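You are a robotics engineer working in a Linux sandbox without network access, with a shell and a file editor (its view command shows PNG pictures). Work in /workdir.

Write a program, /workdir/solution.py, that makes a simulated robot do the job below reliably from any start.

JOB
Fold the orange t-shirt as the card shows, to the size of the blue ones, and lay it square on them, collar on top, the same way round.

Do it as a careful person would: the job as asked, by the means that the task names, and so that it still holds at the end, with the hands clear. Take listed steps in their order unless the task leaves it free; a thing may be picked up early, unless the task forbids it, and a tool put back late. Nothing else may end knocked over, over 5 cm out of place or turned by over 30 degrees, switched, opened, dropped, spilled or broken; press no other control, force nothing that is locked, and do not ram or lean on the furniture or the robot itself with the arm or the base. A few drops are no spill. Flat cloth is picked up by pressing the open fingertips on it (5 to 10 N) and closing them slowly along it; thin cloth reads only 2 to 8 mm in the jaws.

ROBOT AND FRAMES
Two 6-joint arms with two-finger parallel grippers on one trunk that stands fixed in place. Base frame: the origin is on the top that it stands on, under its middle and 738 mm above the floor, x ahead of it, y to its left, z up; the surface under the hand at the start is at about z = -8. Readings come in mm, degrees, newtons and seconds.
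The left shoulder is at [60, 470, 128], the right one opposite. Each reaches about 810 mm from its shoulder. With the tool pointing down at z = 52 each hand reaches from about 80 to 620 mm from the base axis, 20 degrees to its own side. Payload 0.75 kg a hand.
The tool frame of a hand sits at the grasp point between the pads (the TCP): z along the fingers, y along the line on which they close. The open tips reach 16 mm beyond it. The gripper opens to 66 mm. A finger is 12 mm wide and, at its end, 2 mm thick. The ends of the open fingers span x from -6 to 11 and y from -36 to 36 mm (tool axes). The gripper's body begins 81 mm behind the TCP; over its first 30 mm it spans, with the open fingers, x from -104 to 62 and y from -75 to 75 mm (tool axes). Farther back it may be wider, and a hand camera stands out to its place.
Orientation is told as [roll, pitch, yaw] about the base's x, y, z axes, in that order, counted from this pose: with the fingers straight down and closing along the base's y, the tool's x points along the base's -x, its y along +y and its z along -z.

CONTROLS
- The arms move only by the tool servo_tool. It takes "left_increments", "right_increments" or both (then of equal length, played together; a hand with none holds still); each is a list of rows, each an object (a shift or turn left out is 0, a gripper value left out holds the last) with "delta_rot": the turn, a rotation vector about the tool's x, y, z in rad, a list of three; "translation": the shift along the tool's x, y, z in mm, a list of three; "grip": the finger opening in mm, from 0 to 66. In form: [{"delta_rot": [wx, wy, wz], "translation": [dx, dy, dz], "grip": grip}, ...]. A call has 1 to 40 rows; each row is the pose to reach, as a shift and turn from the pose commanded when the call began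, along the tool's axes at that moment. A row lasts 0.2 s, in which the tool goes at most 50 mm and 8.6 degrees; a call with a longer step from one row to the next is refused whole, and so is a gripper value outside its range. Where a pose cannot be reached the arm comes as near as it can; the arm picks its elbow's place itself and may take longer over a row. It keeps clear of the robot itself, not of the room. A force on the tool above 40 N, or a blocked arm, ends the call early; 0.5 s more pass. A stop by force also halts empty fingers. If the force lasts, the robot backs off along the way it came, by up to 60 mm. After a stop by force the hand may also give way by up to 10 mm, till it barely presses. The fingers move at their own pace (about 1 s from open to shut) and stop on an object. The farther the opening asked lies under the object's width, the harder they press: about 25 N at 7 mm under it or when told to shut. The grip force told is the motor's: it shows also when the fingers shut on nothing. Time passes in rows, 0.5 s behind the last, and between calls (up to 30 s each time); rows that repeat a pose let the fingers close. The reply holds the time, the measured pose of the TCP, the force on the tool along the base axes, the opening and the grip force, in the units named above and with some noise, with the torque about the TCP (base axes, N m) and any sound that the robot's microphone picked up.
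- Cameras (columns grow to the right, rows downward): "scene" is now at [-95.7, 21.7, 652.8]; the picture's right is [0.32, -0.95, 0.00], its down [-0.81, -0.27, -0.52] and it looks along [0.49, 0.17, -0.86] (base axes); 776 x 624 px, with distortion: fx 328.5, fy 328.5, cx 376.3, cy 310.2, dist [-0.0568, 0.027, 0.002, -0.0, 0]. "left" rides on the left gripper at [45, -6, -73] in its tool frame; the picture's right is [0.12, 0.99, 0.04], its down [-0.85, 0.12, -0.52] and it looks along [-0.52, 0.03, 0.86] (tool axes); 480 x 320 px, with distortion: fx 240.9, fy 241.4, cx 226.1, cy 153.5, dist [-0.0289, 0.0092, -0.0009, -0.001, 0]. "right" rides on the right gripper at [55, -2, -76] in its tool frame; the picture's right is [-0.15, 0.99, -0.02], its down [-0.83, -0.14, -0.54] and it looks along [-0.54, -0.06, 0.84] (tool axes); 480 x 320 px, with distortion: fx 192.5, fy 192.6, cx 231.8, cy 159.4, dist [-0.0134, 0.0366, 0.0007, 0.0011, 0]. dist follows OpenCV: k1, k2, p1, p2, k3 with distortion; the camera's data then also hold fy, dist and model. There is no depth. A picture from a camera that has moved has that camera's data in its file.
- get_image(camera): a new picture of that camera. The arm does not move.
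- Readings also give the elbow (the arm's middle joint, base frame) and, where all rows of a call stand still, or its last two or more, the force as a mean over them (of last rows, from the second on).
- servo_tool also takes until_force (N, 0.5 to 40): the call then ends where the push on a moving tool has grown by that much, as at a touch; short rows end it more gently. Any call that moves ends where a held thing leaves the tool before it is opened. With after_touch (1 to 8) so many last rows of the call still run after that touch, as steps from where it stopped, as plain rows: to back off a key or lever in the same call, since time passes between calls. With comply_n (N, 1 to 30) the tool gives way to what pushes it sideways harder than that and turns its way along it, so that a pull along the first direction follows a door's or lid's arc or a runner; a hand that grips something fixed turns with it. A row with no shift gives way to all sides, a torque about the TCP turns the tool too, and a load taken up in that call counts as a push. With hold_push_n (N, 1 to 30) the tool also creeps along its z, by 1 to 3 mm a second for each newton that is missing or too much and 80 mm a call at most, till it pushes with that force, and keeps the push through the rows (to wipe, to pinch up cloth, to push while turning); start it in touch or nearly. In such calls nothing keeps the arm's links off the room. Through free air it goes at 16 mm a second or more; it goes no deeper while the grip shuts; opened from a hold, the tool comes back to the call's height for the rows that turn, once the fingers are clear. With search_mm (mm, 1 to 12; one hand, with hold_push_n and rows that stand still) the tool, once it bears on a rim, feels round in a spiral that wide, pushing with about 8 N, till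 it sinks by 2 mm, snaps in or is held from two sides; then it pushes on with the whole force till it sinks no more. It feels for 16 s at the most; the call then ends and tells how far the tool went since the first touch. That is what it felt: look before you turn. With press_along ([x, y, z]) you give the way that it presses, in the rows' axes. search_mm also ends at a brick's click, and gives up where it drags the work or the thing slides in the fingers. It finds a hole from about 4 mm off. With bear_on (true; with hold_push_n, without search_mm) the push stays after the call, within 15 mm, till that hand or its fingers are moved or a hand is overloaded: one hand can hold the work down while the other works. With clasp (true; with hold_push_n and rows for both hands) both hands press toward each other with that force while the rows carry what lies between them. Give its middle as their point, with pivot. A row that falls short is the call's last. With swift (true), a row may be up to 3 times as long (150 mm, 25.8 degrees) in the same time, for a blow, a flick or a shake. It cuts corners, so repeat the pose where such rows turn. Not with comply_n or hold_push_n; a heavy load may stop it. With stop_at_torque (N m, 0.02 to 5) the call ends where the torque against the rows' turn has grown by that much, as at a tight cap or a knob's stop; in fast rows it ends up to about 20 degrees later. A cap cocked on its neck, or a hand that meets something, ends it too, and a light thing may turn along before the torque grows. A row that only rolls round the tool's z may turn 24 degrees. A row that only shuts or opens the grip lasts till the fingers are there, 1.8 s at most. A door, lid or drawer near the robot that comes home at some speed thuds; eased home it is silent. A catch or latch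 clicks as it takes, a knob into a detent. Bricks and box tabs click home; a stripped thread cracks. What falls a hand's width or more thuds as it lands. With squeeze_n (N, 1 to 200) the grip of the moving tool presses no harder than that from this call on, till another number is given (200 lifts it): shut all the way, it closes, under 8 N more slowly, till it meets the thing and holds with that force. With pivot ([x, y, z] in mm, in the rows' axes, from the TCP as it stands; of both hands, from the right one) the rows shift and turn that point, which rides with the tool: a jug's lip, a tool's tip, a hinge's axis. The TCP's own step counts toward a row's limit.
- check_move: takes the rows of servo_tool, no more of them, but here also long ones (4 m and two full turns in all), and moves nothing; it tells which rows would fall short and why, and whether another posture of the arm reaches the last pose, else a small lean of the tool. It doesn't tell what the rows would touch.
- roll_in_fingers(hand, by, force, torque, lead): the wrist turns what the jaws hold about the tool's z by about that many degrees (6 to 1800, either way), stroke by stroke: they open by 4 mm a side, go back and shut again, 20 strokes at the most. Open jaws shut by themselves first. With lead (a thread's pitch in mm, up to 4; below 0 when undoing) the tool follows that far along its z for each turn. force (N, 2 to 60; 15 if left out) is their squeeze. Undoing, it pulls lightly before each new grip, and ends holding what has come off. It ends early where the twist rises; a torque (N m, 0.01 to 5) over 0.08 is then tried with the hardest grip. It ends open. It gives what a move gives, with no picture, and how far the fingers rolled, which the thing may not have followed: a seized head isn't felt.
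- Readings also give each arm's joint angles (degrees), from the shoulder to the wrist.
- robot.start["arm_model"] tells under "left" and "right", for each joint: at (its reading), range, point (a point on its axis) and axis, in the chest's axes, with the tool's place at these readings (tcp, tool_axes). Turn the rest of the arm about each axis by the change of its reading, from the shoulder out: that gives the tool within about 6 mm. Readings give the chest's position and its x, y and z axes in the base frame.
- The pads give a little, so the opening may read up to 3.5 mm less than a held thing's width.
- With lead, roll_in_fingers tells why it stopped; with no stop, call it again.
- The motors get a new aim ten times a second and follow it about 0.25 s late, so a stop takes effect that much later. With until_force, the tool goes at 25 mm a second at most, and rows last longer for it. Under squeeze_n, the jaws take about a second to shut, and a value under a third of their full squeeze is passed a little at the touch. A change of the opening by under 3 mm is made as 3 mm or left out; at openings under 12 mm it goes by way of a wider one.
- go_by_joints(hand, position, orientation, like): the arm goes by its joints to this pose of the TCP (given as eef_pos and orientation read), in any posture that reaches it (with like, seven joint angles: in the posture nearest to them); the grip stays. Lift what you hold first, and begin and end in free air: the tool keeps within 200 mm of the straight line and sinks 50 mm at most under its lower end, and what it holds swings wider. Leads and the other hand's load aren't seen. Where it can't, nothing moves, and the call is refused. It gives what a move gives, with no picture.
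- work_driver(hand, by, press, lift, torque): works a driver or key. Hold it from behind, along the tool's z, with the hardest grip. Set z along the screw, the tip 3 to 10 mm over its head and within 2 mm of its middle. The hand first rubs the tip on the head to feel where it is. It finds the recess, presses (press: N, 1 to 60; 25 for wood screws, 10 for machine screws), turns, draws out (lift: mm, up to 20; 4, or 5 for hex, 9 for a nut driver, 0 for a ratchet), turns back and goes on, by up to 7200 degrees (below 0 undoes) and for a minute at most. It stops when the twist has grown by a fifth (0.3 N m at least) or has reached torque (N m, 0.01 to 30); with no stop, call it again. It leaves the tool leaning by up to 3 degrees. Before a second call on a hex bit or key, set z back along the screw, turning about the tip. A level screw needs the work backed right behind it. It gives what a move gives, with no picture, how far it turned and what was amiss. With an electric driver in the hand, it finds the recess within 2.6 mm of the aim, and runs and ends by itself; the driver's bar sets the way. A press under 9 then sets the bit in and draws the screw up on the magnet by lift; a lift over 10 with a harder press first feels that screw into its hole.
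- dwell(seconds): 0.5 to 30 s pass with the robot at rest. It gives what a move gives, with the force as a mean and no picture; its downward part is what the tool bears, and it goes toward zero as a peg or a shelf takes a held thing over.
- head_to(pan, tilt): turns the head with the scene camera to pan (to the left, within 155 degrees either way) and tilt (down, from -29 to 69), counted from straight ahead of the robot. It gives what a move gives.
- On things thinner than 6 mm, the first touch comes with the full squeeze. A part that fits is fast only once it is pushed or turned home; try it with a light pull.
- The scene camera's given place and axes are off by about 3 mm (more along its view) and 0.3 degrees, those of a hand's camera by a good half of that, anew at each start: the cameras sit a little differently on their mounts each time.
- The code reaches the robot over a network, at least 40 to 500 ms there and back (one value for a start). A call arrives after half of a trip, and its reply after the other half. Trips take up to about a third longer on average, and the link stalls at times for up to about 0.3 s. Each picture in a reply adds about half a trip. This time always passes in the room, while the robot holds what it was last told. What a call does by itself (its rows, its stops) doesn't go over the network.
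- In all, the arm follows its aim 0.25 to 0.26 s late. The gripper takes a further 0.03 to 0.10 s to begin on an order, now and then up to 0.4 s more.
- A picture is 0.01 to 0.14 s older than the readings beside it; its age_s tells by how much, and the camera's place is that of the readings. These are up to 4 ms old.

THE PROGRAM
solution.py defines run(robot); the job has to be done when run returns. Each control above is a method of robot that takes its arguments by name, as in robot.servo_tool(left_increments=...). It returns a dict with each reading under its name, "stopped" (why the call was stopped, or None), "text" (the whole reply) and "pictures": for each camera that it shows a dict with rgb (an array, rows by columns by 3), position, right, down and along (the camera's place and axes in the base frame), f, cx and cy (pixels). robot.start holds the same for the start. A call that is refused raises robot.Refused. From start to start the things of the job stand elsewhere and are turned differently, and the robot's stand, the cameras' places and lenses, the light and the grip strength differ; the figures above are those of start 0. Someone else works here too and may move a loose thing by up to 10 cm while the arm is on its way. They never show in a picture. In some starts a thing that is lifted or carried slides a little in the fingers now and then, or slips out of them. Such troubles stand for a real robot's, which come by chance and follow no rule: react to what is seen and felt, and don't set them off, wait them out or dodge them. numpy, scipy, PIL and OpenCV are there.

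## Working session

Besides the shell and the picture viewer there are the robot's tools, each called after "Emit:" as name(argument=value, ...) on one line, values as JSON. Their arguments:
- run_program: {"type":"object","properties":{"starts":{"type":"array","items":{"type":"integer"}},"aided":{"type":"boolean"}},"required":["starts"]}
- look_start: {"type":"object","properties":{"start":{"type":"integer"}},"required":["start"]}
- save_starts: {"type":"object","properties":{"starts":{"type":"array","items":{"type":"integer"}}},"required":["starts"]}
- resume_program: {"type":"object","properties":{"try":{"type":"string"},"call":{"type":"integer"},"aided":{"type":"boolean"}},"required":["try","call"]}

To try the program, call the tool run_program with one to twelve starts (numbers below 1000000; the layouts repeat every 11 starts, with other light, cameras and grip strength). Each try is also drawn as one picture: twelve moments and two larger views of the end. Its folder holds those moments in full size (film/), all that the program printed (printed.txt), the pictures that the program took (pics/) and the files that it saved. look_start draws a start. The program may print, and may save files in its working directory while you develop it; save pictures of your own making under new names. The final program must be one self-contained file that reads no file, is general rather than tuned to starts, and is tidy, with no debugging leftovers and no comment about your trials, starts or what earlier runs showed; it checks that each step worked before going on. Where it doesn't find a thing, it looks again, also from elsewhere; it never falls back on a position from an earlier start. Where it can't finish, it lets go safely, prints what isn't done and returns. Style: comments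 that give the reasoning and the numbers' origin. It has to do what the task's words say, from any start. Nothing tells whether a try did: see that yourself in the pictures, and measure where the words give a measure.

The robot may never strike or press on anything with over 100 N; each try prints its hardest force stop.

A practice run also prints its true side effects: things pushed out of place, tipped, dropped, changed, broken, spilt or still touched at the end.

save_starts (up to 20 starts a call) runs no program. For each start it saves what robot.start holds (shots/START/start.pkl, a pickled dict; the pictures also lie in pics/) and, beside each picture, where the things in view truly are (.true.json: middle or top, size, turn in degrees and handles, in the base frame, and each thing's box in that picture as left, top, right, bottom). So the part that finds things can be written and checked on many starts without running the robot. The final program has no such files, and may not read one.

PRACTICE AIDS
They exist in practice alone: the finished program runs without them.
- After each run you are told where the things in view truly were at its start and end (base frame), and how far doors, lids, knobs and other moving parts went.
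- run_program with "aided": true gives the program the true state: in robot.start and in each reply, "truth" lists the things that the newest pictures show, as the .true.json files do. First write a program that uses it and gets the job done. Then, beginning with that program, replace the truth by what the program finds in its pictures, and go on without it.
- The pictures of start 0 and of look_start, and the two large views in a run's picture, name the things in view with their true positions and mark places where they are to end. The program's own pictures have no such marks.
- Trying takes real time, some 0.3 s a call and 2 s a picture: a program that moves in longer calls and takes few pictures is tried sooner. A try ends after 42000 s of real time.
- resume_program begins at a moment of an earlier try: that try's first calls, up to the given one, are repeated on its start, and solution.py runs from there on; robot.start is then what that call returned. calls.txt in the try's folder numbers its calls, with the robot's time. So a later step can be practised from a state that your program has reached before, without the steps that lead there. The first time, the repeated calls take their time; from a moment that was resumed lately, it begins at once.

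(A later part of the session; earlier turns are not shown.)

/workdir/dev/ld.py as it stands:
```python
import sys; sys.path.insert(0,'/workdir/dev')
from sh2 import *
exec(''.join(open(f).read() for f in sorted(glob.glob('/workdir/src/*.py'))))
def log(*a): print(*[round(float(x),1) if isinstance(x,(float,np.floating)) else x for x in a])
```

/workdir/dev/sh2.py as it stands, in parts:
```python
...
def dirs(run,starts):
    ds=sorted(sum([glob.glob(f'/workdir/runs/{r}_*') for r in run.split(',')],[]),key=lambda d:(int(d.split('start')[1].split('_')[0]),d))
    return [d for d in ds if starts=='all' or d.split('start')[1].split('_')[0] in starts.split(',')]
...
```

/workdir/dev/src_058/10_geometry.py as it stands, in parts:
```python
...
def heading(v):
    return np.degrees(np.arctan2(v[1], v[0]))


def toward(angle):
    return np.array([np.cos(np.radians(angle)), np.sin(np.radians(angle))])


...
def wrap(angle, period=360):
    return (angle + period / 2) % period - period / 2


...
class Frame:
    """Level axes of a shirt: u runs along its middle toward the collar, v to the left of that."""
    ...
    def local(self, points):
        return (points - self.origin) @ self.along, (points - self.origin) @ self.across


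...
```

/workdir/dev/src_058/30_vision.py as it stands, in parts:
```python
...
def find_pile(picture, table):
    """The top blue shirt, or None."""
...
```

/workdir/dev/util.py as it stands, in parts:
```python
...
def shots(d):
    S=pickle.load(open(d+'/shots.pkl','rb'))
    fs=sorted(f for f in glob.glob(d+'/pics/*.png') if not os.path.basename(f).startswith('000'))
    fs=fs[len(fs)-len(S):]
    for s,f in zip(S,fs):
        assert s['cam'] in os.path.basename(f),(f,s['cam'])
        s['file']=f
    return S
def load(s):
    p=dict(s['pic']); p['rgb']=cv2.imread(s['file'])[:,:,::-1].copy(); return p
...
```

View /workdir/pics/a.png

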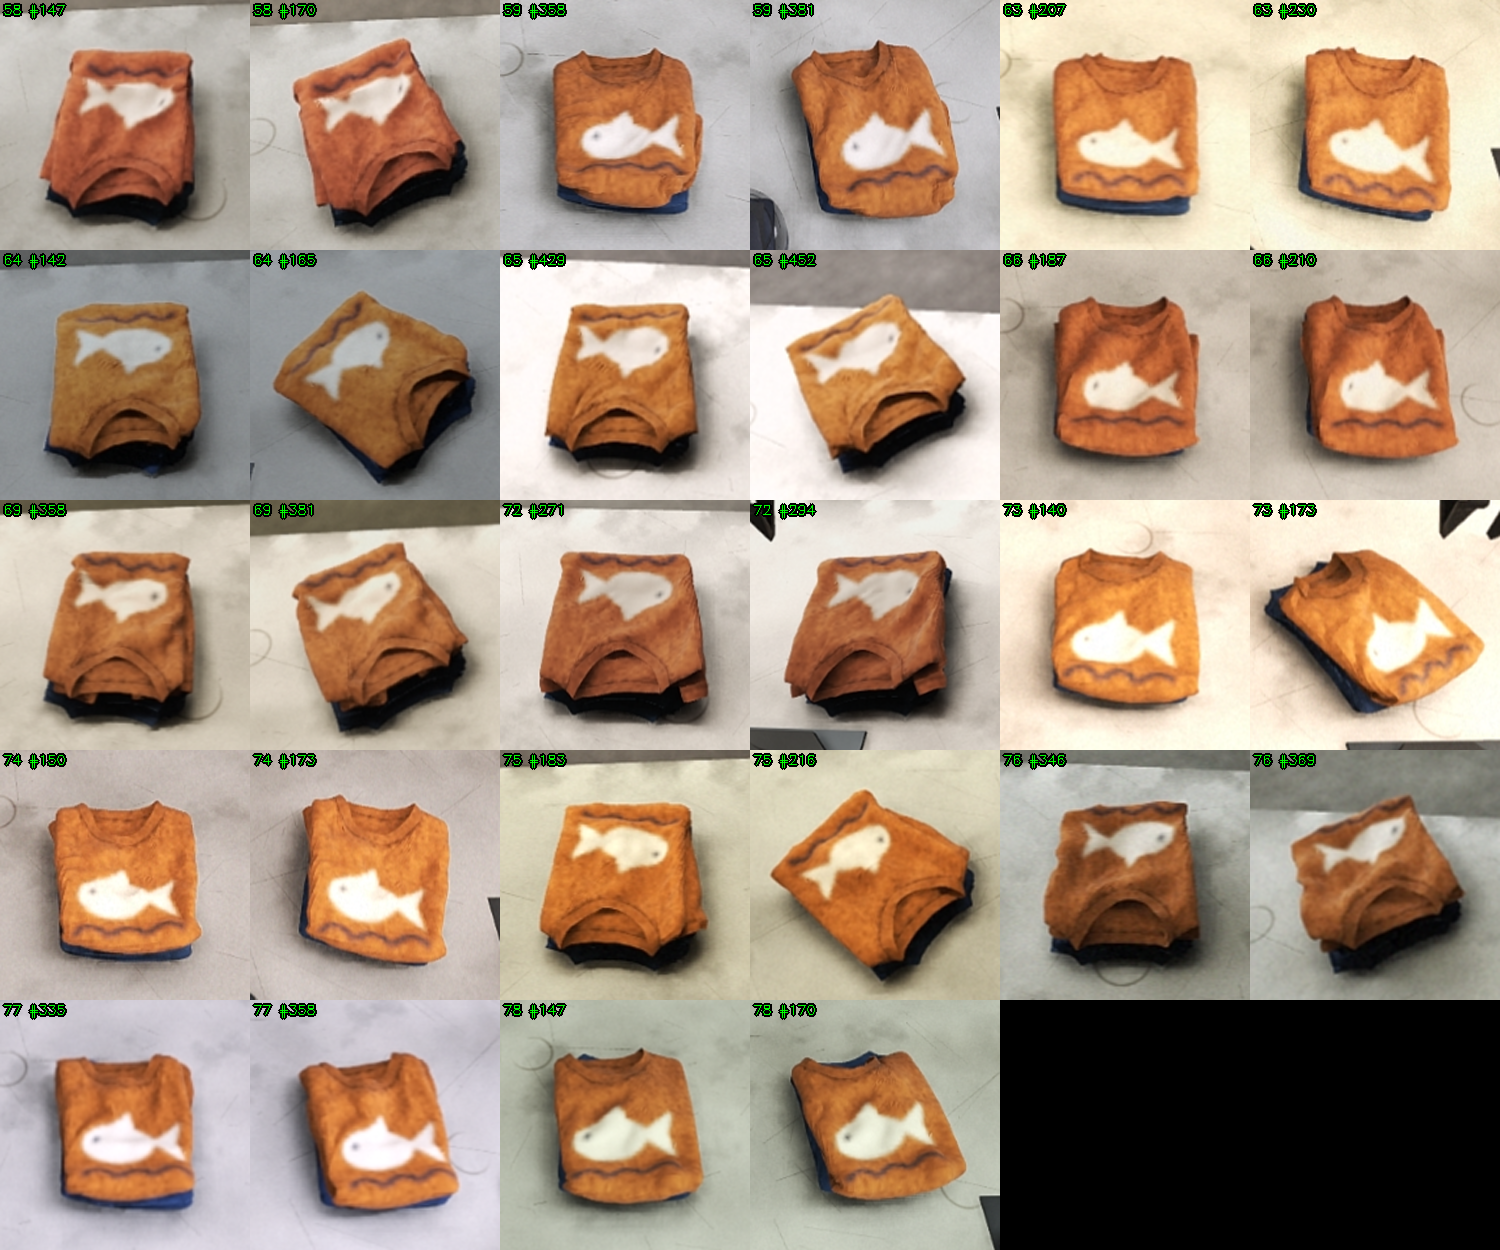

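```bash
cd /workdir && cat > dev/cr.py <<'E'
exec(open('/workdir/dev/ld.py').read())
np.set_printoptions(precision=0,suppress=True,linewidth=200)
for d in dirs(sys.argv[1],'all'):
    S=[s for s in shots(d) if s['cam']=='scene']
    if not any('put_pile_back' in s['tag'] for s in S[-2:]): continue
    k=max(i for i,s in enumerate(S) if s['tag'].endswith('judge.search'))
    P=[s for s in S[:k] if 'see_pile' in s['tag']]; pile=find_pile(load(P[-1]),S[k]['z']); h=heading(pile.along)
    L=open(d+'/log.txt').read().split('\njudge')[-1].split('\n'); H=[float(l.split()[-3]) for l in L if l.startswith('pile')]
    out=[]
    for s,a in ((S[k],h),(S[-1],H[-1]-wrap(H[0]-h))):
        F=Frame(s['B']['centre'][:2],toward(a)); c=np.array(F.local(np.array(s['T']['corners'])[:,:2])); b=np.array(F.local(np.array(s['B']['corners'])[:,:2]))
        out+=[np.array(F.local(np.array(s['T']['centre'][:2]))),'nk',np.array(F.local(np.array(s['T']['neck'][:2]))),'sp',round(np.sort(c[0])[:2].mean()),round(np.sort(b[0])[:2].mean()),'|']
    print(d[-2:],round(h),L[0].split(']')[0].split('[')[1].split()[:2],*out,[l.split()[2] for l in L if l.startswith('push')])
E
python3 dev/cr.py 054,055,056,058 | sed "s/\. / /g; s/\.\]/]/g; s/  */ /g; s/\[ /[/g; s/'//g" | sort -k2,2n
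```

```text
65 -180 [1.1, -11.9] [-5 2] nk [101 -3] sp -98 -111 | [-5 0] nk [101 -3] sp -99 -111 | [270, 270]
76 -176 [0.7, -11.8] [-7 3] nk [99 -6] sp -96 -110 | [-8 1] nk [99 -7] sp -97 -110 | [270, 270]
66 -6 [-3.2, 13.] [-29 -4] nk [95 -2] sp -116 -111 | [-27 -5] nk [94 -5] sp -115 -108 | [270, 180]
73 -6 [-6.9, 11.4] [-27 -5] nk [88 2] sp -112 -112 | [-24 -7] nk [87 -2] sp -109 -107 | [270, 270, 180]
59 -3 [8.1, 0.1] [-17 -8] nk [105 5] sp -97 -111 | [-15 -7] nk [106 6] sp -96 -109 | [270, 180]
77 -3 [-7.2, -3.3] [-12 4] nk [92 7] sp -106 -112 | [-12 4] nk [90 4] sp -105 -109 | [270, 180]
51 -2 [2.2, -3.] [-17 -1] nk [95 17] sp -107 -113 | [-17 -1] nk [93 15] sp -108 -112 | [270, 270]
63 -2 [6.3, -10.5] [-8 -5] nk [96 -7] sp -100 -111 | [-6 -5] nk [97 -8] sp -98 -108 | [270, 180]
45 -1 [12.3, 1.6] [-15 -1] nk [111 8] sp -111 -112 | [-15 -3] nk [111 8] sp -111 -112 | [270]
78 -1 [-8.5, 10.6] [-28 -7] nk [88 20] sp -114 -111 | [-28 -6] nk [74 11] sp -111 -108 | [270, 180]
74 0 [1.9, -2.] [-16 -3] nk [92 1] sp -104 -111 | [-16 -3] nk [92 -2] sp -101 -108 | [270, 180]
53 176 [-1.7, 1.4] [-18 1] nk [97 -3] sp -108 -112 | [-19 -0] nk [96 -2] sp -110 -111 | [270, 270, 270]
43 177 [-0.4, 12.9] [-23 -7] nk [98 -6] sp -110 -113 | [-21 -7] nk [99 -5] sp -109 -112 | [270, 270]
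58 178 [-0.6, -1.] [-11 -5] nk [102 2] sp -99 -112 | [-10 -5] nk [101 4] sp -101 -112 | [270, 270]
69 178 [-4.6, -0.4] [-6 4] nk [97 2] sp -97 -113 | [-6 3] nk [96 -1] sp -98 -112 | [270, 270]
72 178 [0.4, -8.] [-7 -3] nk [102 -1] sp -100 -112 | [-6 -4] nk [103 -5] sp -100 -112 | [270, 270]
35 179 [12.1, -6.4] [-7 -7] nk [109 -14] sp -92 -111 | [-6 -7] nk [111 -16] sp -92 -111 | [270, 270]
64 179 [0.5, -6.4] [-7 -1] nk [100 11] sp -98 -111 | [-7 -4] nk [100 12] sp -97 -111 | [270, 270]
75 179 [4.7, -10.1] [-5 -7] nk [102 -18] sp -96 -110 | [-5 -8] nk [102 -14] sp -98 -109 | [270, 0, 270]
```

```bash
cd /workdir && wc -l src/*.py && cat dev/build.sh && cat src/10_geometry.py src/20_arms.py
```

```text
   74 src/10_geometry.py
  209 src/20_arms.py
  287 src/30_vision.py
  350 src/40_handling.py
  156 src/45_pushing.py
  212 src/50_spreading.py
  136 src/60_folding.py
  180 src/70_stacking.py
 1604 total
#!/bin/sh
cd /workdir && cat src/*.py dev/trace.py dev/ids.py $1 > solution.py
import itertools
from collections import namedtuple
from contextlib import suppress

import cv2
import numpy as np
from scipy import ndimage
from scipy.spatial import cKDTree
from scipy.spatial.transform import Rotation

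# ---------------------------------------------------------------------------
# Geometry.  Lengths are in mm and angles in degrees, in the base frame.
# ---------------------------------------------------------------------------


def unit(v):
    v = np.asarray(v, float)
    return v / max(np.linalg.norm(v), 1e-9)


def dist(a, b):
    return np.linalg.norm(np.asarray(a, float) - b, axis=-1)


def heading(v):
    return np.degrees(np.arctan2(v[1], v[0]))


def toward(angle):
    return np.array([np.cos(np.radians(angle)), np.sin(np.radians(angle))])


def left_of(v):
    return np.array([-v[1], v[0]], float)


def wrap(angle, period=360):
    return (angle + period / 2) % period - period / 2


def at(xy, z):
    return np.array([xy[0], xy[1], z], float)


class Frame:
    """Level axes of a shirt: u runs along its middle toward the collar, v to the left of that."""

    def __init__(self, origin, along):
        self.origin, self.along = np.asarray(origin, float), unit(along)
        self.across = left_of(self.along)

    def place(self, u, v):
        return self.origin + u * self.along + v * self.across

    def local(self, points):
        return (points - self.origin) @ self.along, (points - self.origin) @ self.across


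class Trouble(Exception):
    """A step did not work; the caller lets go, looks again and goes on from what it sees."""


class Slip(Trouble):
    """The robot stopped because cloth left the fingers."""


class Overload(Trouble):
    """The robot stopped because the force on a hand passed its limit."""

    @property
    def hand(self):
        return "left" if "(left hand)" in str(self) else "right"


# ---------------------------------------------------------------------------
# The arms.  A hand's aim is [x, y, z, yaw, lean x, lean y, opening]: the point
# between the fingertips, the turn about the vertical, and the way and angle in
# which the fingers point off the vertical.
# ---------------------------------------------------------------------------

HANDS = ("left", "right")
SIDE = {"left": 1, "right": -1}
OTHER = {"left": "right", "right": "left"}
SHOULDER = {hand: np.array([60.0, 470.0 * SIDE[hand], 128.0]) for hand in HANDS}
UPPER_ARM, FOREARM, WRIST = 305.9, 300.0, 200.0    # distances of the joint points in arm_model
TIP = 16.0                                         # the fingertips reach this far beyond the TCP
DOWN = np.diag([-1.0, 1.0, -1.0])                  # the tool's axes at orientation [0, 0, 0]
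MARGIN = 20.0                                      # the robot itself keeps about 15 mm between its parts
MAST_RADIUS = 30.0                                 # the trunk, as the scene camera shows it
# Balls (x, y, z in tool axes from the TCP, radius) that cover fingers, rail, cameras and wrist.
HAND_BALLS = np.array([[0, -25, -10, 14], [0, 25, -10, 14], [0, -35, -55, 20], [0, 35, -55, 20],
                       [0, -52, -105, 30], [0, 0, -105, 32], [0, 52, -105, 30], [50, 0, -78, 20],
                       [-45, 0, -115, 30], [-78, 0, -110, 32], [0, 0, -150, 40], [0, 0, -200, 40]], float)


def tool_turn(aim):
    return Rotation.from_rotvec([aim[5], -aim[4], 0.0], degrees=True) * Rotation.from_euler("z", aim[3], degrees=True)


def aim_of(tip, turn, yaw, opening):
    """The aim with this turn of the tool; of its equal yaws, the one nearest to the given one."""
    fingers = turn.apply([0.0, 0.0, -1.0])
    lean = unit(fingers[:2]) * np.degrees(np.arccos(np.clip(-fingers[2], -1, 1)))
    upright = Rotation.from_rotvec([-lean[1], lean[0], 0.0], degrees=True) * turn
    return np.array([*tip, yaw + wrap(heading(upright.apply([1.0, 0.0, 0.0])) - yaw), *lean, opening])


def pitched(aim, lean):
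    """The aim turned as a whole about a level line through the fingertips."""
    return aim_of(aim[:3], Rotation.from_rotvec([lean[1], -lean[0], 0.0], degrees=True) * tool_turn(aim), aim[3], aim[6])


def tool_axes(aim):
    return tool_turn(aim).as_matrix() @ DOWN


def tool_pose(aim):
    axes = tool_axes(aim)
    return aim[:3] - TIP * axes[:, 2], axes


def outward(hand, point):
    """The level direction in which the arm points when its hand is at this point."""
    return unit(np.asarray(point, float)[:2] - SHOULDER[hand][:2])


def elbow(hand, aim):
    """Where the elbow is for this aim, or None if a joint would come within about 5 degrees of its end."""
    axes = tool_axes(aim)
    wrist = aim[:3] - (WRIST + TIP) * axes[:, 2] - SHOULDER[hand]
    out, span = np.hypot(wrist[0], wrist[1]), np.linalg.norm(wrist)
    # A nearly straight elbow shows its friction as a force of 25 N, so it is kept for when leaning does not suffice.
    if not (out > 70 and 130 < span < min(560 + 1.3 * np.hypot(aim[4], aim[5]), UPPER_ARM + FOREARM - 11)):
        return None
    slope = np.arctan2(out, wrist[2]) - np.arccos((UPPER_ARM**2 + span**2 - FOREARM**2) / (2 * UPPER_ARM * span))
    joint = UPPER_ARM * at(np.sin(slope) * wrist[:2] / out, np.cos(slope))
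    forearm = (wrist - joint) / FOREARM
    hinge = unit(np.cross(forearm, axes[:, 2]))
    bend, roll = np.degrees(np.arccos(np.clip([forearm @ axes[:, 2], hinge[:2] @ left_of(wrist[:2] / out)], -1, 1)))
    twist = heading([hinge @ axes[:, 1], np.cross(axes[:, 1], hinge) @ axes[:, 2]])
    twist += 360 * round((aim[3] - heading(wrist) - twist) / 360)    # the yaw counts whole turns too
    # A nearly straight wrist is avoided too: the forearm would have to spin there.
    if np.degrees(slope) < 78 and 7 + roll / 11 < bend < 121 and roll < 80 and abs(twist) < 168:
        return SHOULDER[hand] + joint
    return None


def within_reach(hand, aim):
    """The aim with the least extra lean that the arm needs to get there, or None."""
    out = outward(hand, aim)
    for extra in sorted(range(-60, 100, 2), key=abs):
        leant = aim.copy()
        leant[4:6] += extra * out
        if elbow(hand, leant) is not None:
            return leant
    return None


def balls(hand, aim):
    """Balls in the base frame that cover this hand and its forearm."""
    tcp, axes = tool_pose(aim)
    centres = tcp + HAND_BALLS[:, :3] @ axes.T
    forearm = np.linspace(centres[-1], elbow(hand, aim), 7)[1:]
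    return np.vstack([np.column_stack([centres, HAND_BALLS[:, 3]]), np.column_stack([forearm, np.full(6, 35.0)])])


def gap(a, b):
    return (dist(a[:, None, :3], b[None, :, :3]) - a[:, None, 3] - b[None, :, 3]).min()


def mast_gap(a):
    return (np.hypot(a[:, 0], a[:, 1]) - a[:, 3]).min() - MAST_RADIUS


def give(hand, point):
    """mm by which the soft arm yields to 1 N from below; it grows with the square of the lever."""
    return dist(point[:2], SHOULDER[hand][:2]) ** 2 / 4.8e5


class Arms:
    """Moves both hands through absolute aims and keeps track of the commanded poses."""

    def __init__(self, robot):
        self.robot = robot
        self.reply = robot.start
        self.aim = {hand: self.measured(hand) for hand in HANDS}
        self.unsure = set(HANDS)    # hands whose commanded pose is known only as well as it is measured

    def opening(self, hand):
        return self.reply[hand + "_opening"]

    def measured(self, hand):
        turn = Rotation.from_euler("xyz", self.reply[hand + "_orientation"], degrees=True)
        tip = np.array(self.reply[hand + "_eef_pos"]) + turn.apply([0.0, 0.0, -TIP])
        return aim_of(tip, turn, heading(outward(hand, tip)), np.clip(self.opening(hand), 0, 66))

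    def jump(self, hand, aim):
        """Goes to an aim by the joints, which also makes the commanded pose exactly known."""
        tcp, axes = tool_pose(aim)
        angles = Rotation.from_matrix(axes @ DOWN).as_euler("xyz", degrees=True)
        self.reply = self.robot.go_by_joints(hand=hand, position=tcp.tolist(), orientation=angles.tolist())
        self.aim[hand][:6] = (self.measured(hand) if self.reply["stopped"] else aim)[:6]
        if not self.reply["stopped"]:
            self.unsure.discard(hand)

    def go(self, *legs, **options):
        """Plays legs one after the other.  A leg maps hands to aims and may give "step"
        (mm a row at most) and "rows" (so many at least); an empty leg waits for one row."""
        hands = [hand for hand in HANDS if any(hand in leg for leg in legs)]
        rows = [{hand: self.aim[hand] for hand in hands}]
        for leg in legs:
            rows += self._rows(rows[-1], leg, 3 if options.get("swift") else 1)
        g = min(gap(*(balls(hand, within_reach(hand, row.get(hand, self.aim[hand]))) for hand in HANDS)) for row in rows[::2])  #DEV
        m = min(mast_gap(balls(hand, row[hand])) for row in rows[1:] for hand in row) if len(rows) > 1 and hands else 99  #DEV
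        if g < 10 or m < 8: log('GAP', g, m)  #DEV
        for first in range(1, len(rows), 40):
            self._play(rows[first:first + 40], options)

    def can_follow(self, hand, aims):
        """Whether one hand can go on through these aims without a joint reaching its end or meeting the trunk."""
        rows = [{hand: self.aim[hand]}]
        try:
            for aim in aims:
                rows += self._rows(rows[-1], {hand: aim, "step": 25}, 1)
        except Trouble:
            return False
        return min(mast_gap(balls(hand, row[hand])) for row in rows[1:]) > MARGIN

    @staticmethod
    def _rows(start, leg, haste):
        def reach(hand, aim):
            leant = within_reach(hand, np.array(aim, float))
            if leant is None:
                raise Trouble(f"the {hand} hand cannot reach {np.round(aim[:3])}")
            return leant

        def stride(a, b):
            # A row may shift by 50 mm and turn by 8.6 degrees.
            (p, r), (q, s) = tool_pose(a), tool_pose(b)
            turn = np.degrees(Rotation.from_matrix(r.T @ s).magnitude())
            return max(dist(p, q) / leg.get("step", 48 * haste), turn / (8.3 * haste))

        end = {hand: reach(hand, leg.get(hand, aim)) for hand, aim in start.items()}
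        count = max(leg.get("rows", 1), *(int(np.ceil(stride(start[hand], end[hand]))) for hand in start))
        for count in (count + more for more in (0, 1, 2, 4, 7, 12, 20)):
            rows = [{hand: reach(hand, aim + (end[hand] - aim) * k / count) for hand, aim in start.items()}
                    for k in range(1, count + 1)]
            if all(stride(a[hand], b[hand]) <= 1 for a, b in zip([start] + rows, rows) for hand in start):
                return rows
        raise Trouble("there is no smooth way for the hands")

    def _play(self, rows, options):
        increments = {}
        for hand in rows[0]:
            origin, axes = tool_pose(self.aim[hand])
            increments[hand + "_increments"] = [
                {"translation": (axes.T @ (tool_pose(row[hand])[0] - origin)).tolist(),
                 "delta_rot": Rotation.from_matrix(axes.T @ tool_axes(row[hand])).as_rotvec().tolist(),
                 "grip": float(np.clip(row[hand][6], 0, 66))} for row in rows]
        self.reply = self.robot.servo_tool(**increments, **options)
        for hand, aim in rows[-1].items():
            self.aim[hand] = aim.copy()
        if self.reply["stopped"] or "out of reach" in self.reply["text"]:
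            # After a stop the robot takes the measured pose as the commanded one.
            for hand in HANDS:
                self.aim[hand][:6] = self.measured(hand)[:6]
                self.unsure.add(hand)
            why = self.reply["stopped"] or "an arm fell short of its aim"
            raise (Slip if "left the tool" in why else Overload if "the force on the tool" in why else Trouble)(why)


def changed(aim, to=None, by=(0, 0, 0), z=None, yaw=None, lean=None, grip=None):
    """A copy of an aim with some of its parts replaced."""
    aim = np.array(aim, float)
    if to is not None:
        aim[:len(to)] = to
    for where, value in ((2, z), (3, yaw), (slice(4, 6), lean), (6, grip)):
        if value is not None:
            aim[where] = value
    aim[:3] += by
    return aim
```

```bash
cd /workdir && cat src/30_vision.py
```

```text
# ---------------------------------------------------------------------------
# Seeing.  Pictures are redrawn as maps of a level plane, 1 mm a pixel, with x
# upward and y to the left.
# ---------------------------------------------------------------------------

MAP_X, MAP_Y = 660, 620        # the far and the left border of a map
MAP_SHAPE = (720, 1240)
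PILE_HEIGHT = 40.0             # two folded shirts
COLLAR_POINTS = 14.0           # so far they stand out of a folded shirt, of the blue ones too
# Half the outline of the open shirt as the scene camera shows it, as (u, v) from the middle of the hem:
# corner of the hem, armpit, the sleeve's two corners, shoulder, point and middle of the collar.
HALF_PATTERN = np.array([(0, 153), (250, 150), (247, 192), (335, 235), (392, 135), (428, 51), (419, 0)], float)


def project(picture, points):
    """The pixels at which a camera sees points of the base frame."""
    rays = np.asarray(points, float) - picture["position"]
    depth = np.maximum(rays @ picture["along"], 1.0)
    x, y = rays @ picture["right"] / depth, rays @ picture["down"] / depth
    k1, k2, p1, p2, k3 = picture["dist"]
    r2 = x * x + y * y
    radial = 1 + r2 * (k1 + r2 * (k2 + r2 * k3))
    return np.stack([picture["cx"] + picture["f"] * (x * radial + 2 * p1 * x * y + p2 * (r2 + 2 * x * x)),
                     picture["cy"] + picture["fy"] * (y * radial + 2 * p2 * x * y + p1 * (r2 + 2 * y * y))], -1)


def plane_view(picture, corner, shape, z):
    """What a picture shows of the plane at height z, from its far left corner on; black outside the picture."""
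    rows, columns = np.indices(shape)
    pixels = project(picture, np.stack([corner[0] - rows, corner[1] - columns, np.full(shape, z)], -1))
    pixels = pixels.astype(np.float32)
    rgb = cv2.remap(picture["rgb"].astype(np.float32), pixels[..., 0], pixels[..., 1], cv2.INTER_LINEAR)
    return cv2.GaussianBlur(rgb, (0, 0), 1)


def table_colour(rgb, share):
    """The colour of the brightest share of a view: the white table's, in this camera and light."""
    sample = rgb[::5, ::5].reshape(-1, 3).astype(np.float32)
    light = sample.sum(1)
    return np.maximum(np.median(sample[light >= np.quantile(light, 1 - share)], 0), 1)


def level_map(picture, z):
    """The scene camera's map of the plane at height z, with the colours scaled so that the table is (1, 1, 1)."""
    rgb = plane_view(picture, (MAP_X, MAP_Y), MAP_SHAPE, z)
    return rgb / table_colour(rgb[MAP_X - 520:MAP_X - 60, MAP_Y - 360:MAP_Y + 360], 0.4)


def places(mask):
    """Base-frame x and y of a mask's pixels."""
    return np.column_stack([MAP_X - rows, MAP_Y - columns]).astype(float)


def value_at(image, points):
    points = np.asarray(points, float)
    rows = np.clip(np.round(MAP_X - points[..., 0]).astype(int), 0, MAP_SHAPE[0] - 1)
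    columns = np.clip(np.round(MAP_Y - points[..., 1]).astype(int), 0, MAP_SHAPE[1] - 1)
    return image[rows, columns]


def disc(radius):
    return cv2.getStructuringElement(cv2.MORPH_ELLIPSE, (2 * radius + 1, 2 * radius + 1))


def largest(mask):
    """The largest patch of a mask, with its holes filled."""
    mask = cv2.morphologyEx(mask.astype(np.uint8), cv2.MORPH_OPEN, disc(2))
    count, labels, stats, _ = cv2.connectedComponentsWithStats(mask)
    if count < 2:
        return np.zeros(mask.shape, bool)
    return ndimage.binary_fill_holes(labels == 1 + stats[1:, cv2.CC_STAT_AREA].argmax())


def outline(mask):
    """Points 10 mm apart round a patch, and the heading of the outward normal at each."""
    contour = max(cv2.findContours(mask.astype(np.uint8), cv2.RETR_EXTERNAL, cv2.CHAIN_APPROX_NONE)[0], key=len)
    points = ndimage.gaussian_filter1d([MAP_X, MAP_Y] - contour[:, 0, ::-1].astype(float), 4, axis=0, mode="wrap")
    steps = np.roll(points, -1, 0) - points
    run = np.cumsum(np.linalg.norm(steps, axis=1))
    picks = np.searchsorted(run, np.arange(0, run[-1], 10))
    return points[picks], heading(steps[picks].T) - 90


def is_orange(colours):
    # The cloth's blue is about a quarter of its red; the table's, also in the cloth's warm shadow, over 3/4.
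    red, green, blue = np.moveaxis(colours, -1, 0)
    return (blue < 0.58 * red) & (green < 0.84 * red) & (red > 0.13)


def is_blue(colours):
    red, green, blue = np.moveaxis(colours, -1, 0)
    return (red < 0.75 * blue) & (green < 0.92 * blue) & (blue > 0.24)


class Shirt:
    """What one picture shows of the orange shirt, taken to lie at height z."""

    def __init__(self, picture, z):
        self.picture, self.z = picture, z
        self.colours = level_map(picture, z)
        self.orange = is_orange(self.colours)
        self.mask = largest(self.orange)
        self.points = places(self.mask)
        self.area = len(self.points)
        self.distance = cv2.distanceTransform((~self.mask).astype(np.uint8), cv2.DIST_L2, 5)

    def pointing(self, tip):
        """The direction in which the cloth ends at this point of its border."""
        return unit(tip - self.points[dist(self.points, tip) < 45].mean(0))

    def farthest(self, direction, near=None, radius=50):
        """The cloth's outermost point in a direction, if wanted among those that are near a place."""
        away = np.zeros(self.area) if near is None else dist(self.points, near)
        points = self.points[away < away.min() + radius]
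        reach = points @ unit(direction)
        return points[reach > reach.max() - 2].mean(0)

    def white_print(self):
        """The points of the white print on the front, about 5000 mm2 in all, that are in view.
        It is measured against the cloth round it, since both may hang in the shade."""
        red, green, blue = np.moveaxis(self.colours, -1, 0)
        cloth = np.median(self.colours[self.mask][::7], 0)
        return places(largest(self.mask & (blue > 2.2 * cloth[2]) & (green > 1.1 * cloth[1]) & (blue > 0.5 * red)))


def hand_camera_shift(picture, shirt, point, z):
    """By how much a hand's own camera sees the cloth round a point shifted against the scene camera's map;
    None if the two disagree.  The hand's camera shares the errors of its arm's readings, so they drop out."""
    half, search = 45, 24
    view = plane_view(picture, point + half, (2 * half + 1,) * 2, z) / table_colour(picture["rgb"], 0.1)
    cloth = is_orange(view)
    table = ~cloth & (view.mean(2) > 0.4)    # the black fingers count as neither
    weights = (cloth.astype(np.float32) - table) * np.exp(-((np.indices(cloth.shape) - half) ** 2).sum(0) / 1200)
    steps = np.moveaxis(half + search - np.indices((2 * (half + search) + 1,) * 2), 0, -1)
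    mapped = 2 * value_at(shirt.orange, point + steps).astype(np.float32) - 1
    agreement = cv2.matchTemplate(mapped, weights.astype(np.float32), cv2.TM_CCORR) / max(abs(weights).sum(), 1)
    shifts = np.moveaxis(np.indices(agreement.shape) - search, 0, -1)
    # Along a straight edge all shifts fit alike; the smallest is taken.
    best = np.unravel_index(np.argmax(agreement - (shifts**2).sum(2) / 6000), agreement.shape)
    return shifts[best].astype(float) if agreement[best] > 0.7 else None


def border(stations, values, low, high):
    """The greatest value in each 4 mm wide strip of stations between low and high."""
    count = max(1, int((high - low) // 4))
    inside = (stations >= low) & (stations < low + 4 * count - 1e-6)
    tops = np.full(count, values.min())
    np.maximum.at(tops, ((stations[inside] - low) // 4).astype(int), values[inside])
    return tops


def hand_camera_depth(picture, point, inward, depth, z):
    """The shift that takes a point to this depth inside the cloth's edge, as a hand's own camera sees it; None
    if the edge is not about there.  The camera looks along the edge, so the cloth's thickness does not matter."""
    view = plane_view(picture, point + 70, (141, 141), z) / table_colour(picture["rgb"], 0.1)
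    u, v = Frame(point, -inward).local(point + 70 - np.argwhere(largest(is_orange(view))))
    lacking = depth - np.median(border(v, u, -10, 10)) if len(u) else np.inf
    return lacking * inward if abs(lacking) < 28 else None


class Oblong(Frame):
    """The rectangle that a folded shirt's edges follow; the origin is the middle of the edge opposite the collar."""

    def __init__(self, points, along, by_sides=True):
        super().__init__(points.mean(0), along)
        for _ in range(3):
            u, v = self.local(points)
            left, right = (border(u, side * v, 0.65 * u.min(), 0.65 * u.max()) for side in (1, -1))
            bottom, top = (np.median(border(v, side * u, 0.7 * v.min(), 0.7 * v.max())) for side in (-1, 1))
            slope = np.polyfit(4 * np.arange(len(left)), (left - right) / 2, 1)[0] if by_sides else 0
            super().__init__(self.place((top - bottom) / 2, np.median(left - right) / 2),
                             self.along + slope * self.across)
        self.points, self.middle = points, self.origin
        self.resize(top + bottom, np.median(left + right))

    def resize(self, length, width):
        self.length, self.width = length, width
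        self.origin = self.middle - length / 2 * self.along


def squared(mask, angle):
    """The oblong of a nearly square patch, turned as all four of its edges are, within 45 degrees of an angle."""
    mean = np.angle(np.exp(4j * np.radians(outline(mask)[1] - angle)).sum(), deg=True) / 4
    return Oblong(places(mask), toward(angle + mean), by_sides=False)


def pile_patch(picture, table, stacked):
    """What the pile covers of the map, bare or with the orange shirt on it.  The rounded edges of the top blue
    shirt are widest about 26 mm above the table; under the orange one, mostly the lower blue one shows."""
    if not stacked:
        return largest(is_blue(level_map(picture, table + 26)))
    both = is_blue(level_map(picture, table + 20)) | is_orange(level_map(picture, table + PILE_HEIGHT + 14))
    return largest(cv2.morphologyEx(both.astype(np.uint8), cv2.MORPH_CLOSE, disc(12)))


def find_pile(picture, table):
    """The top blue shirt, or None."""
    mask = pile_patch(picture, table, False)
    points = places(mask)
    if len(points) < 25000:    # it covers about 37000 mm2
        return None
    box = cv2.boxPoints(cv2.minAreaRect(points.astype(np.float32)))
    along = unit(max(box[1] - box[0], box[2] - box[1], key=np.linalg.norm))
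    # The collar is the only narrow dark band on it.
    light = cv2.GaussianBlur(level_map(picture, table + 26).sum(2), (0, 0), 2)
    shade = cv2.morphologyEx(light, cv2.MORPH_BLACKHAT, disc(14))
    shade[ndimage.distance_transform_edt(mask) < 14] = 0
    collar = places(shade >= np.sort(shade[mask])[-1000]).mean(0)
    return Oblong(points, along * np.sign((collar - points.mean(0)) @ along))


def find_stack(picture, table, angle):
    """The pile with the orange shirt on it, whose heading is about angle, or None."""
    mask = pile_patch(picture, table, True)
    return squared(mask, angle) if mask.sum() > 25000 else None


def collar(u, v):
    """The middle (u, v) of the collar's edge.  Its two points, 104 mm apart, stand out from the line of the
    shoulders.  So may a pleat, hence the pull to the middle."""
    top = np.maximum(border(v, u, -120, 120), u.max() - 60)
    peaks = np.minimum(np.subtract(*(ndimage.gaussian_filter1d(top, blur, mode="nearest") for blur in (1, 4))), 2.5)
    offsets = np.arange(-34, 35, 4)
    return np.median(top[22:38]), offsets[np.argmax(peaks[8:26] + peaks[34:52] - (offsets / 14) ** 2)]


class Spread(Frame):
    """The shirt lying open, hem toward the robot; the origin is the middle of the hem."""

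    def __init__(self, shirt):
        body = Oblong(shirt.points[shirt.points[:, 0] < shirt.points[:, 0].min() + 240], [1, 0])
        self.width = body.width
        self.length, neck = collar(*body.local(shirt.points))
        super().__init__(body.origin, body.place(self.length, neck) - body.origin)
        v = self.local(shirt.points)[1]
        self.sleeve = min(v.max(), -v.min())    # how far the shorter sleeve reaches from the middle
        marks = [(8, 0), (8, 75), (10, 143), (80, 150), (160, 150), (240, 150), (320, 150), (380, 135), (405, 85)]
        self.missing = value_at(shirt.distance, [self.place(u, side * v) for u, v in marks for side in (1, -1)]).max()


def pattern_scores():
    """How well an outline point with its normal speaks for a pose of the pattern, over a 4 mm, 5 degree grid.
    Cloth that lies folded or rumpled may fall short of the pattern, but it cannot reach beyond it."""
    inside = np.zeros((260, 260), np.uint8)
    corners = np.vstack([HALF_PATTERN, HALF_PATTERN[-2::-1] * [1, -1]]) - [216, 0]
    cv2.fillPoly(inside, [np.round(corners[:, ::-1] / 4 + 130).astype(np.int32)], 1)
    beyond = 4 * (ndimage.distance_transform_edt(1 - inside) - np.maximum(ndimage.distance_transform_edt(inside) - 1, 0))
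    normals = heading(np.gradient(ndimage.gaussian_filter(beyond, 1.5)))
    aligned = np.exp(-(wrap(normals[..., None] - 5 * np.arange(72)) / 22) ** 2)
    near = np.exp(-(beyond / np.where(beyond < 0, 16, 9)) ** 2)
    penalty = np.clip((beyond - 6) / 12, 0, 4)
    penalty[138:176, 64:197] *= 0.2    # the sleeves may lie drawn out further
    return (near[..., None] * aligned - penalty[..., None]).astype(np.float32)


# Two corners of the cloth, the left one first as seen from outside their edge, and how far they miss the pattern's.
Corners = namedtuple("Corners", "left right miss")


class Pattern(Frame):
    """The pose of the open shirt's outline that best fits the cloth, also where a part of it is folded over."""
    scores = pattern_scores()

    def __init__(self, shirt):
        (points, normals), middle = outline(shirt.mask), shirt.points.mean(0)
        shifts = np.array(list(itertools.product(range(-24, 25, 2), repeat=2)))
        fits = []
        for angle in range(0, 360, 5):
            cells = np.round(np.column_stack(Frame(middle, toward(angle)).local(points)) / 4).astype(int)
            cells = np.clip(cells + 130 + shifts[:, None], 0, 259)
            sums = self.scores[cells[..., 0], cells[..., 1], np.round((normals - angle) / 5).astype(int) % 72].sum(1)
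            fits.append((sums.max(), angle, shifts[sums.argmax()]))
        self.score, angle, shift = max(fits)
        super().__init__(Frame(middle, toward(angle)).place(*(-4 * shift - [216, 0])), toward(angle))
        self.hem = self.corners(shirt, HALF_PATTERN[0], (-1, 1), 40)
        self.shoulders = self.corners(shirt, HALF_PATTERN[4], (1, 0.45), 18)
        white = shirt.white_print()    # it shows elsewhere than on the chest where a flap of a face-down shirt is turned up
        self.face_up = len(white) > 300 and dist(white.mean(0), self.place(270, 0)) < 70

    def corners(self, shirt, point, out, radius):
        """The cloth's outermost points near a point of the pattern and near its mirror image."""
        aims = {side: self.place(point[0], side * point[1]) for side in (-out[0], out[0])}
        found = [shirt.farthest(out[0] * self.along + side * out[1] * self.across, aim, radius) for side, aim in aims.items()]
        return Corners(*found, value_at(shirt.distance, list(aims.values())).max())
```

```bash
cd /workdir && cat src/70_stacking.py
```

```text
# ---------------------------------------------------------------------------
# Step 4 of the card: turn it over, onto the pile.
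# ---------------------------------------------------------------------------

FOLD_GRIP = 30.0    # a shallower grip on the fold misses the side flaps inside it


class Stacking(Folding):
    def slide_packet(self, goal, wanted):
        """Slides the folded shirt aside and turns it to a heading.  The two fingertips
        pin all its layers together in its middle, so that it keeps its shape."""
        hand = HANDS[self.side < 0]
        shirt = self.look(14)
        packet = squared(shirt.mask, 0)
        turn = wrap(wanted - heading(packet.along) - 90 * self.side) + 90 * self.side
        log('slide', packet.middle, heading(packet.along), packet.width, packet.length, '->', goal, wanted)  #DEV
        arm = heading(outward(hand, (packet.middle + goal) / 2))
        yaw = arm + wrap(heading(packet.across) + turn / 2 - arm, 180) - turn / 2
        aims = [np.array([*(packet.middle + share * (goal - packet.middle)), self.floor[hand] + 7, yaw + share * turn, 0, 0, 66])
                for share in np.linspace(0, 1, 7)]
        self.travel({hand: changed(aims[0], z=TRAVEL_Z)})
        self.hover({hand: aims[0]}, 55)
        self.check_unmoved(shirt)
        depth = 16 * give(hand, aims[0]) + self.press({hand: aims[0]}, 16)[hand]
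        self.arms.go(*[{hand: changed(aim, by=[0, 0, depth - 16 * give(hand, aim)]), "step": 30} for aim in aims],
                     {}, {hand: changed(aims[-1], z=80)})
        self.park([hand])

    def swap_places(self):
        """Slides the packet aside and the pile into the middle.  Turning the packet over will swap its ends,
        so it is left pointing against the pile, with its fold where both hands reach it well."""
        along = self.lengthwise()
        self.attempt(self.slide_packet, np.array([325 - 45 * along[0], 190 * self.side]), heading(-along), tries=1)
        self.slide_pile(Frame([305 - 20 * along[0], -60 * self.side], along),
                        lambda way, turn: np.linalg.norm(way) < 25 and abs(turn) < 12)

    def take_packet(self, leeway):
        """Takes the packet by its fold with both hands.  Returns it and the hands' spots (u, v) on it."""
        pile, shirt = self.pile, self.look(20)
        packet = squared(shirt.mask, heading(-pile.along))
        self.check_size(packet, pile.width - PACKET_SPREAD, pile.length - 3, leeway + 5)
        grips = end_grips(packet, FOLD_GRIP, tilt=7)
        spots = {hand: packet.local(grip.point) for hand, grip in grips.items()}
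        self.pinch(shirt, grips, lift=14, aims=self.holding(packet, spots, 0, 0))
        if min(map(self.arms.opening, HANDS)) < 4 - leeway / 8:    # all eight layers read 5 to 7.5 mm
            raise Trouble("a hand has caught only some of the fold's layers")
        return packet, spots

    def laying_legs(self, spots, shift):
        """Cloth does not slide on cloth, so the loose ends come down from above, where they are to stay, and the fold
        follows in an arc.  They hang 195 mm below the hands and 20 to 45 mm ahead of them.  The legs count from the
        pile's edge at the collar, shifted by (u, v)."""
        spots = {hand: (self.pile.length + shift[0], shift[1] - v) for hand, (_, v) in spots.items()}
        return [self.holding(self.pile, spots, -ahead, z, pitch)
                for ahead, z, pitch in ((-45, 270, 0), (-22, 242, 0), (-17, 212, 0), (42, 216, 0), (90, 202, 8),
                                        (143, 156, 20), (177, 103, 28), (191, PILE_HEIGHT + 24, 28))]

    def laid_points(self, shirt):
        """u and v of the shirt on the pile.  A thick edge that faces away from the camera is seen at its top, 15 mm higher."""
        return self.pile.local(places(shirt.mask & Shirt(shirt.picture, shirt.z + 15).mask))

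    def side_edges(self, laid, low, high):
        """How far out the left and the right edge lie between two values of u: of the laid shirt and of the blue one."""
        return [np.array([border(u, side * v, low, high) for side in (1, -1)]) for u, v in (laid, self.pile.local(self.pile.points))]

    def laying_miss(self):
        """By how much (u, v) the shirt lies off the pile while the hands still hold it; they may hide its first 70 mm."""
        pile, shirt = self.pile, self.look(PILE_HEIGHT + 3)
        top, (u, v) = collar(*pile.local(shirt.points))[0], self.laid_points(shirt)
        left, right = np.subtract(*self.side_edges((u, v), 70, top - 35)).mean(1)
        fold = np.quantile(border(v, -u, -60, 60), 0.8) + 9    # let go, it sinks that much further out
        log('miss', np.array([top - pile.length, fold, (left - right) / 2]))  #DEV
        return np.array([top - pile.length - (fold if fold > -25 else 0), left - right]) / 2

    def lay_on_pile(self, packet, spots):
        """Hangs the packet up by its fold and lays it down with the other face up, the collar first."""
        arms = self.arms
        # 3 mm outward each keep the fold taut.
        spots = {hand: (u, v + 3 * np.sign(v)) for hand, (u, v) in spots.items()}
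        arms.go(*[self.holding(packet, spots, *leg, step=32) for leg in ((25, 90), (90, 170), (120, 215), (120, 270))])
        self.check_hold(HANDS)
        self.check_pile_unmoved()
        shift, peeling = np.zeros(2), []
        for allowed in (5.5, 8, np.inf):
            legs = self.laying_legs(spots, shift)
            arms.go(*peeling, *legs[:2])    # the pause after a call lets the swing die down
            arms.go(*legs[2:])
            self.check_hold(HANDS)
            miss = self.laying_miss()
            if abs(miss).max() < allowed:
                break
            # With the same grip it comes down in the same way again, so it is peeled off and laid that much further on.
            shift, peeling = np.clip(shift - 0.9 * miss, -28, 28), legs[-2:2:-1]
        self.let_go(HANDS, away={hand: -22 * self.pile.along for hand in HANDS})
        self.stacked = True

    def judge(self, leeway):
        """Raises Trouble unless the shirt lies on the pile as the card asks; 3 of its 17 mm are kept for errors of seeing."""
        pile, shirt = self.pile, self.look(PILE_HEIGHT + 3)
        u, v = pile.local(shirt.points)
        top, neck = collar(u, v)
        points, lopsided = u.max() - top - COLLAR_POINTS, abs((u + v - v.mean()).max() - (u - v + v.mean()).max())
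        u, v = self.laid_points(shirt)
        sides, blue = self.side_edges((u, v), 25, top - 35)
        (left, right), fold = np.median(sides, 1), np.median(border(v, -u, -60, 60))
        bulge = (sides - ndimage.grey_opening(sides, (1, 15))).max()    # of whatever is under 60 mm long
        # Sliding draws the upper half of the top blue shirt in by 5 mm a side; the mean of both halves counts.
        aside, width = abs(sides - blue - 2.5).max(), pile.width - 5
        faults = {"its edges are off the pile's": max(abs(top - pile.length), abs(fold), aside) - 14,
                  "it is not of the blue ones' size": max(abs(left + right - width), abs(top + fold - pile.length)) - 14,
                  "a part of it sticks out": max(bulge, -u.min() - fold, points) - 8,
                  "it is not square": lopsided - 20,
                  "its collar is not in the middle": abs(neck - (left - right) / 2) - 17,
                  "its front is not smooth": (5000 - len(shirt.white_print())) / 100}
        log('judge', np.array([top - pile.length, fold, left, right, neck]), len(shirt.white_print()), np.array(list(faults.values())))  #DEV
        log(tm(self.robot.T, self.robot.B))  #DEV
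        worst = max(faults, key=faults.get)
        if faults[worst] > leeway:
            raise Trouble(worst)
        self.check_pile_unmoved()


# ---------------------------------------------------------------------------
# The job.  Cloth falls differently each time, so a shirt that has not come out
# neatly is taken up and folded again.
# ---------------------------------------------------------------------------

LAST_ROUND = 1900    # s; a round takes about 330, and the first one to begin after this is the last


class Job(Stacking):
    def fold_and_stack(self):
        """Returns why the shirt does not lie neatly on the pile in the end, or None if it does."""
        for number in itertools.count():
            time = self.arms.reply["time_s"]
            last = time > LAST_ROUND or number > 15
            leeway = np.clip((time - 500) / 200, 0, 8)    # from the card's 17 mm to the 25 that still count as neat
            log('ROUND', number, time, leeway)  #DEV
            try:
                if number:
                    self.uncover_pile()
                self.clear_table()
                self.spread_out()
                self.fold(leeway + 30 * last)
                self.swap_places()
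                self.lay_on_pile(*self.attempt(self.take_packet, leeway + 30 * last, tries=2))
                self.judge(leeway)
                return None
            except (Trouble, self.robot.Refused) as trouble:
                log('RETRY', trouble)  #DEV
                self.recover()
                if last:
                    return str(trouble)

    def put_pile_back(self):
        """It may end 50 mm and 30 degrees off; about half of that is kept for errors of seeing."""
        if not self.stacked:
            self.uncover_pile()
        self.slide_pile(self.home, lambda way, turn: np.linalg.norm(way) < 22 and abs(turn) < 14)
        log(tm(self.robot.T, self.robot.B))  #DEV
        if self.stacked and len(self.look(PILE_HEIGHT + 15).white_print()) < 3500:
            raise Trouble("the orange shirt has been rumpled on the way")


def run(robot):
    job = Job(robot)
    robot = job.robot = job.arms.robot = Spy(robot); robot.job = job; job.cap = CAP; mock_hooks(job, robot)  #DEV
    undone = "the orange shirt is not folded"
    try:
        job.attempt(job.survey)
        why = job.fold_and_stack()
        if why:
            print(f"Not done: the orange shirt does not lie neatly on the pile: {why}.")
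        undone = "the pile is not back in its place as it should be"
        job.put_pile_back()
    except (Trouble, robot.Refused) as trouble:
        with suppress(Trouble, robot.Refused):
            job.recover()
        print(f"Not done: {undone}: {trouble}.")
    except SystemExit: log('CAP')  #DEV
```

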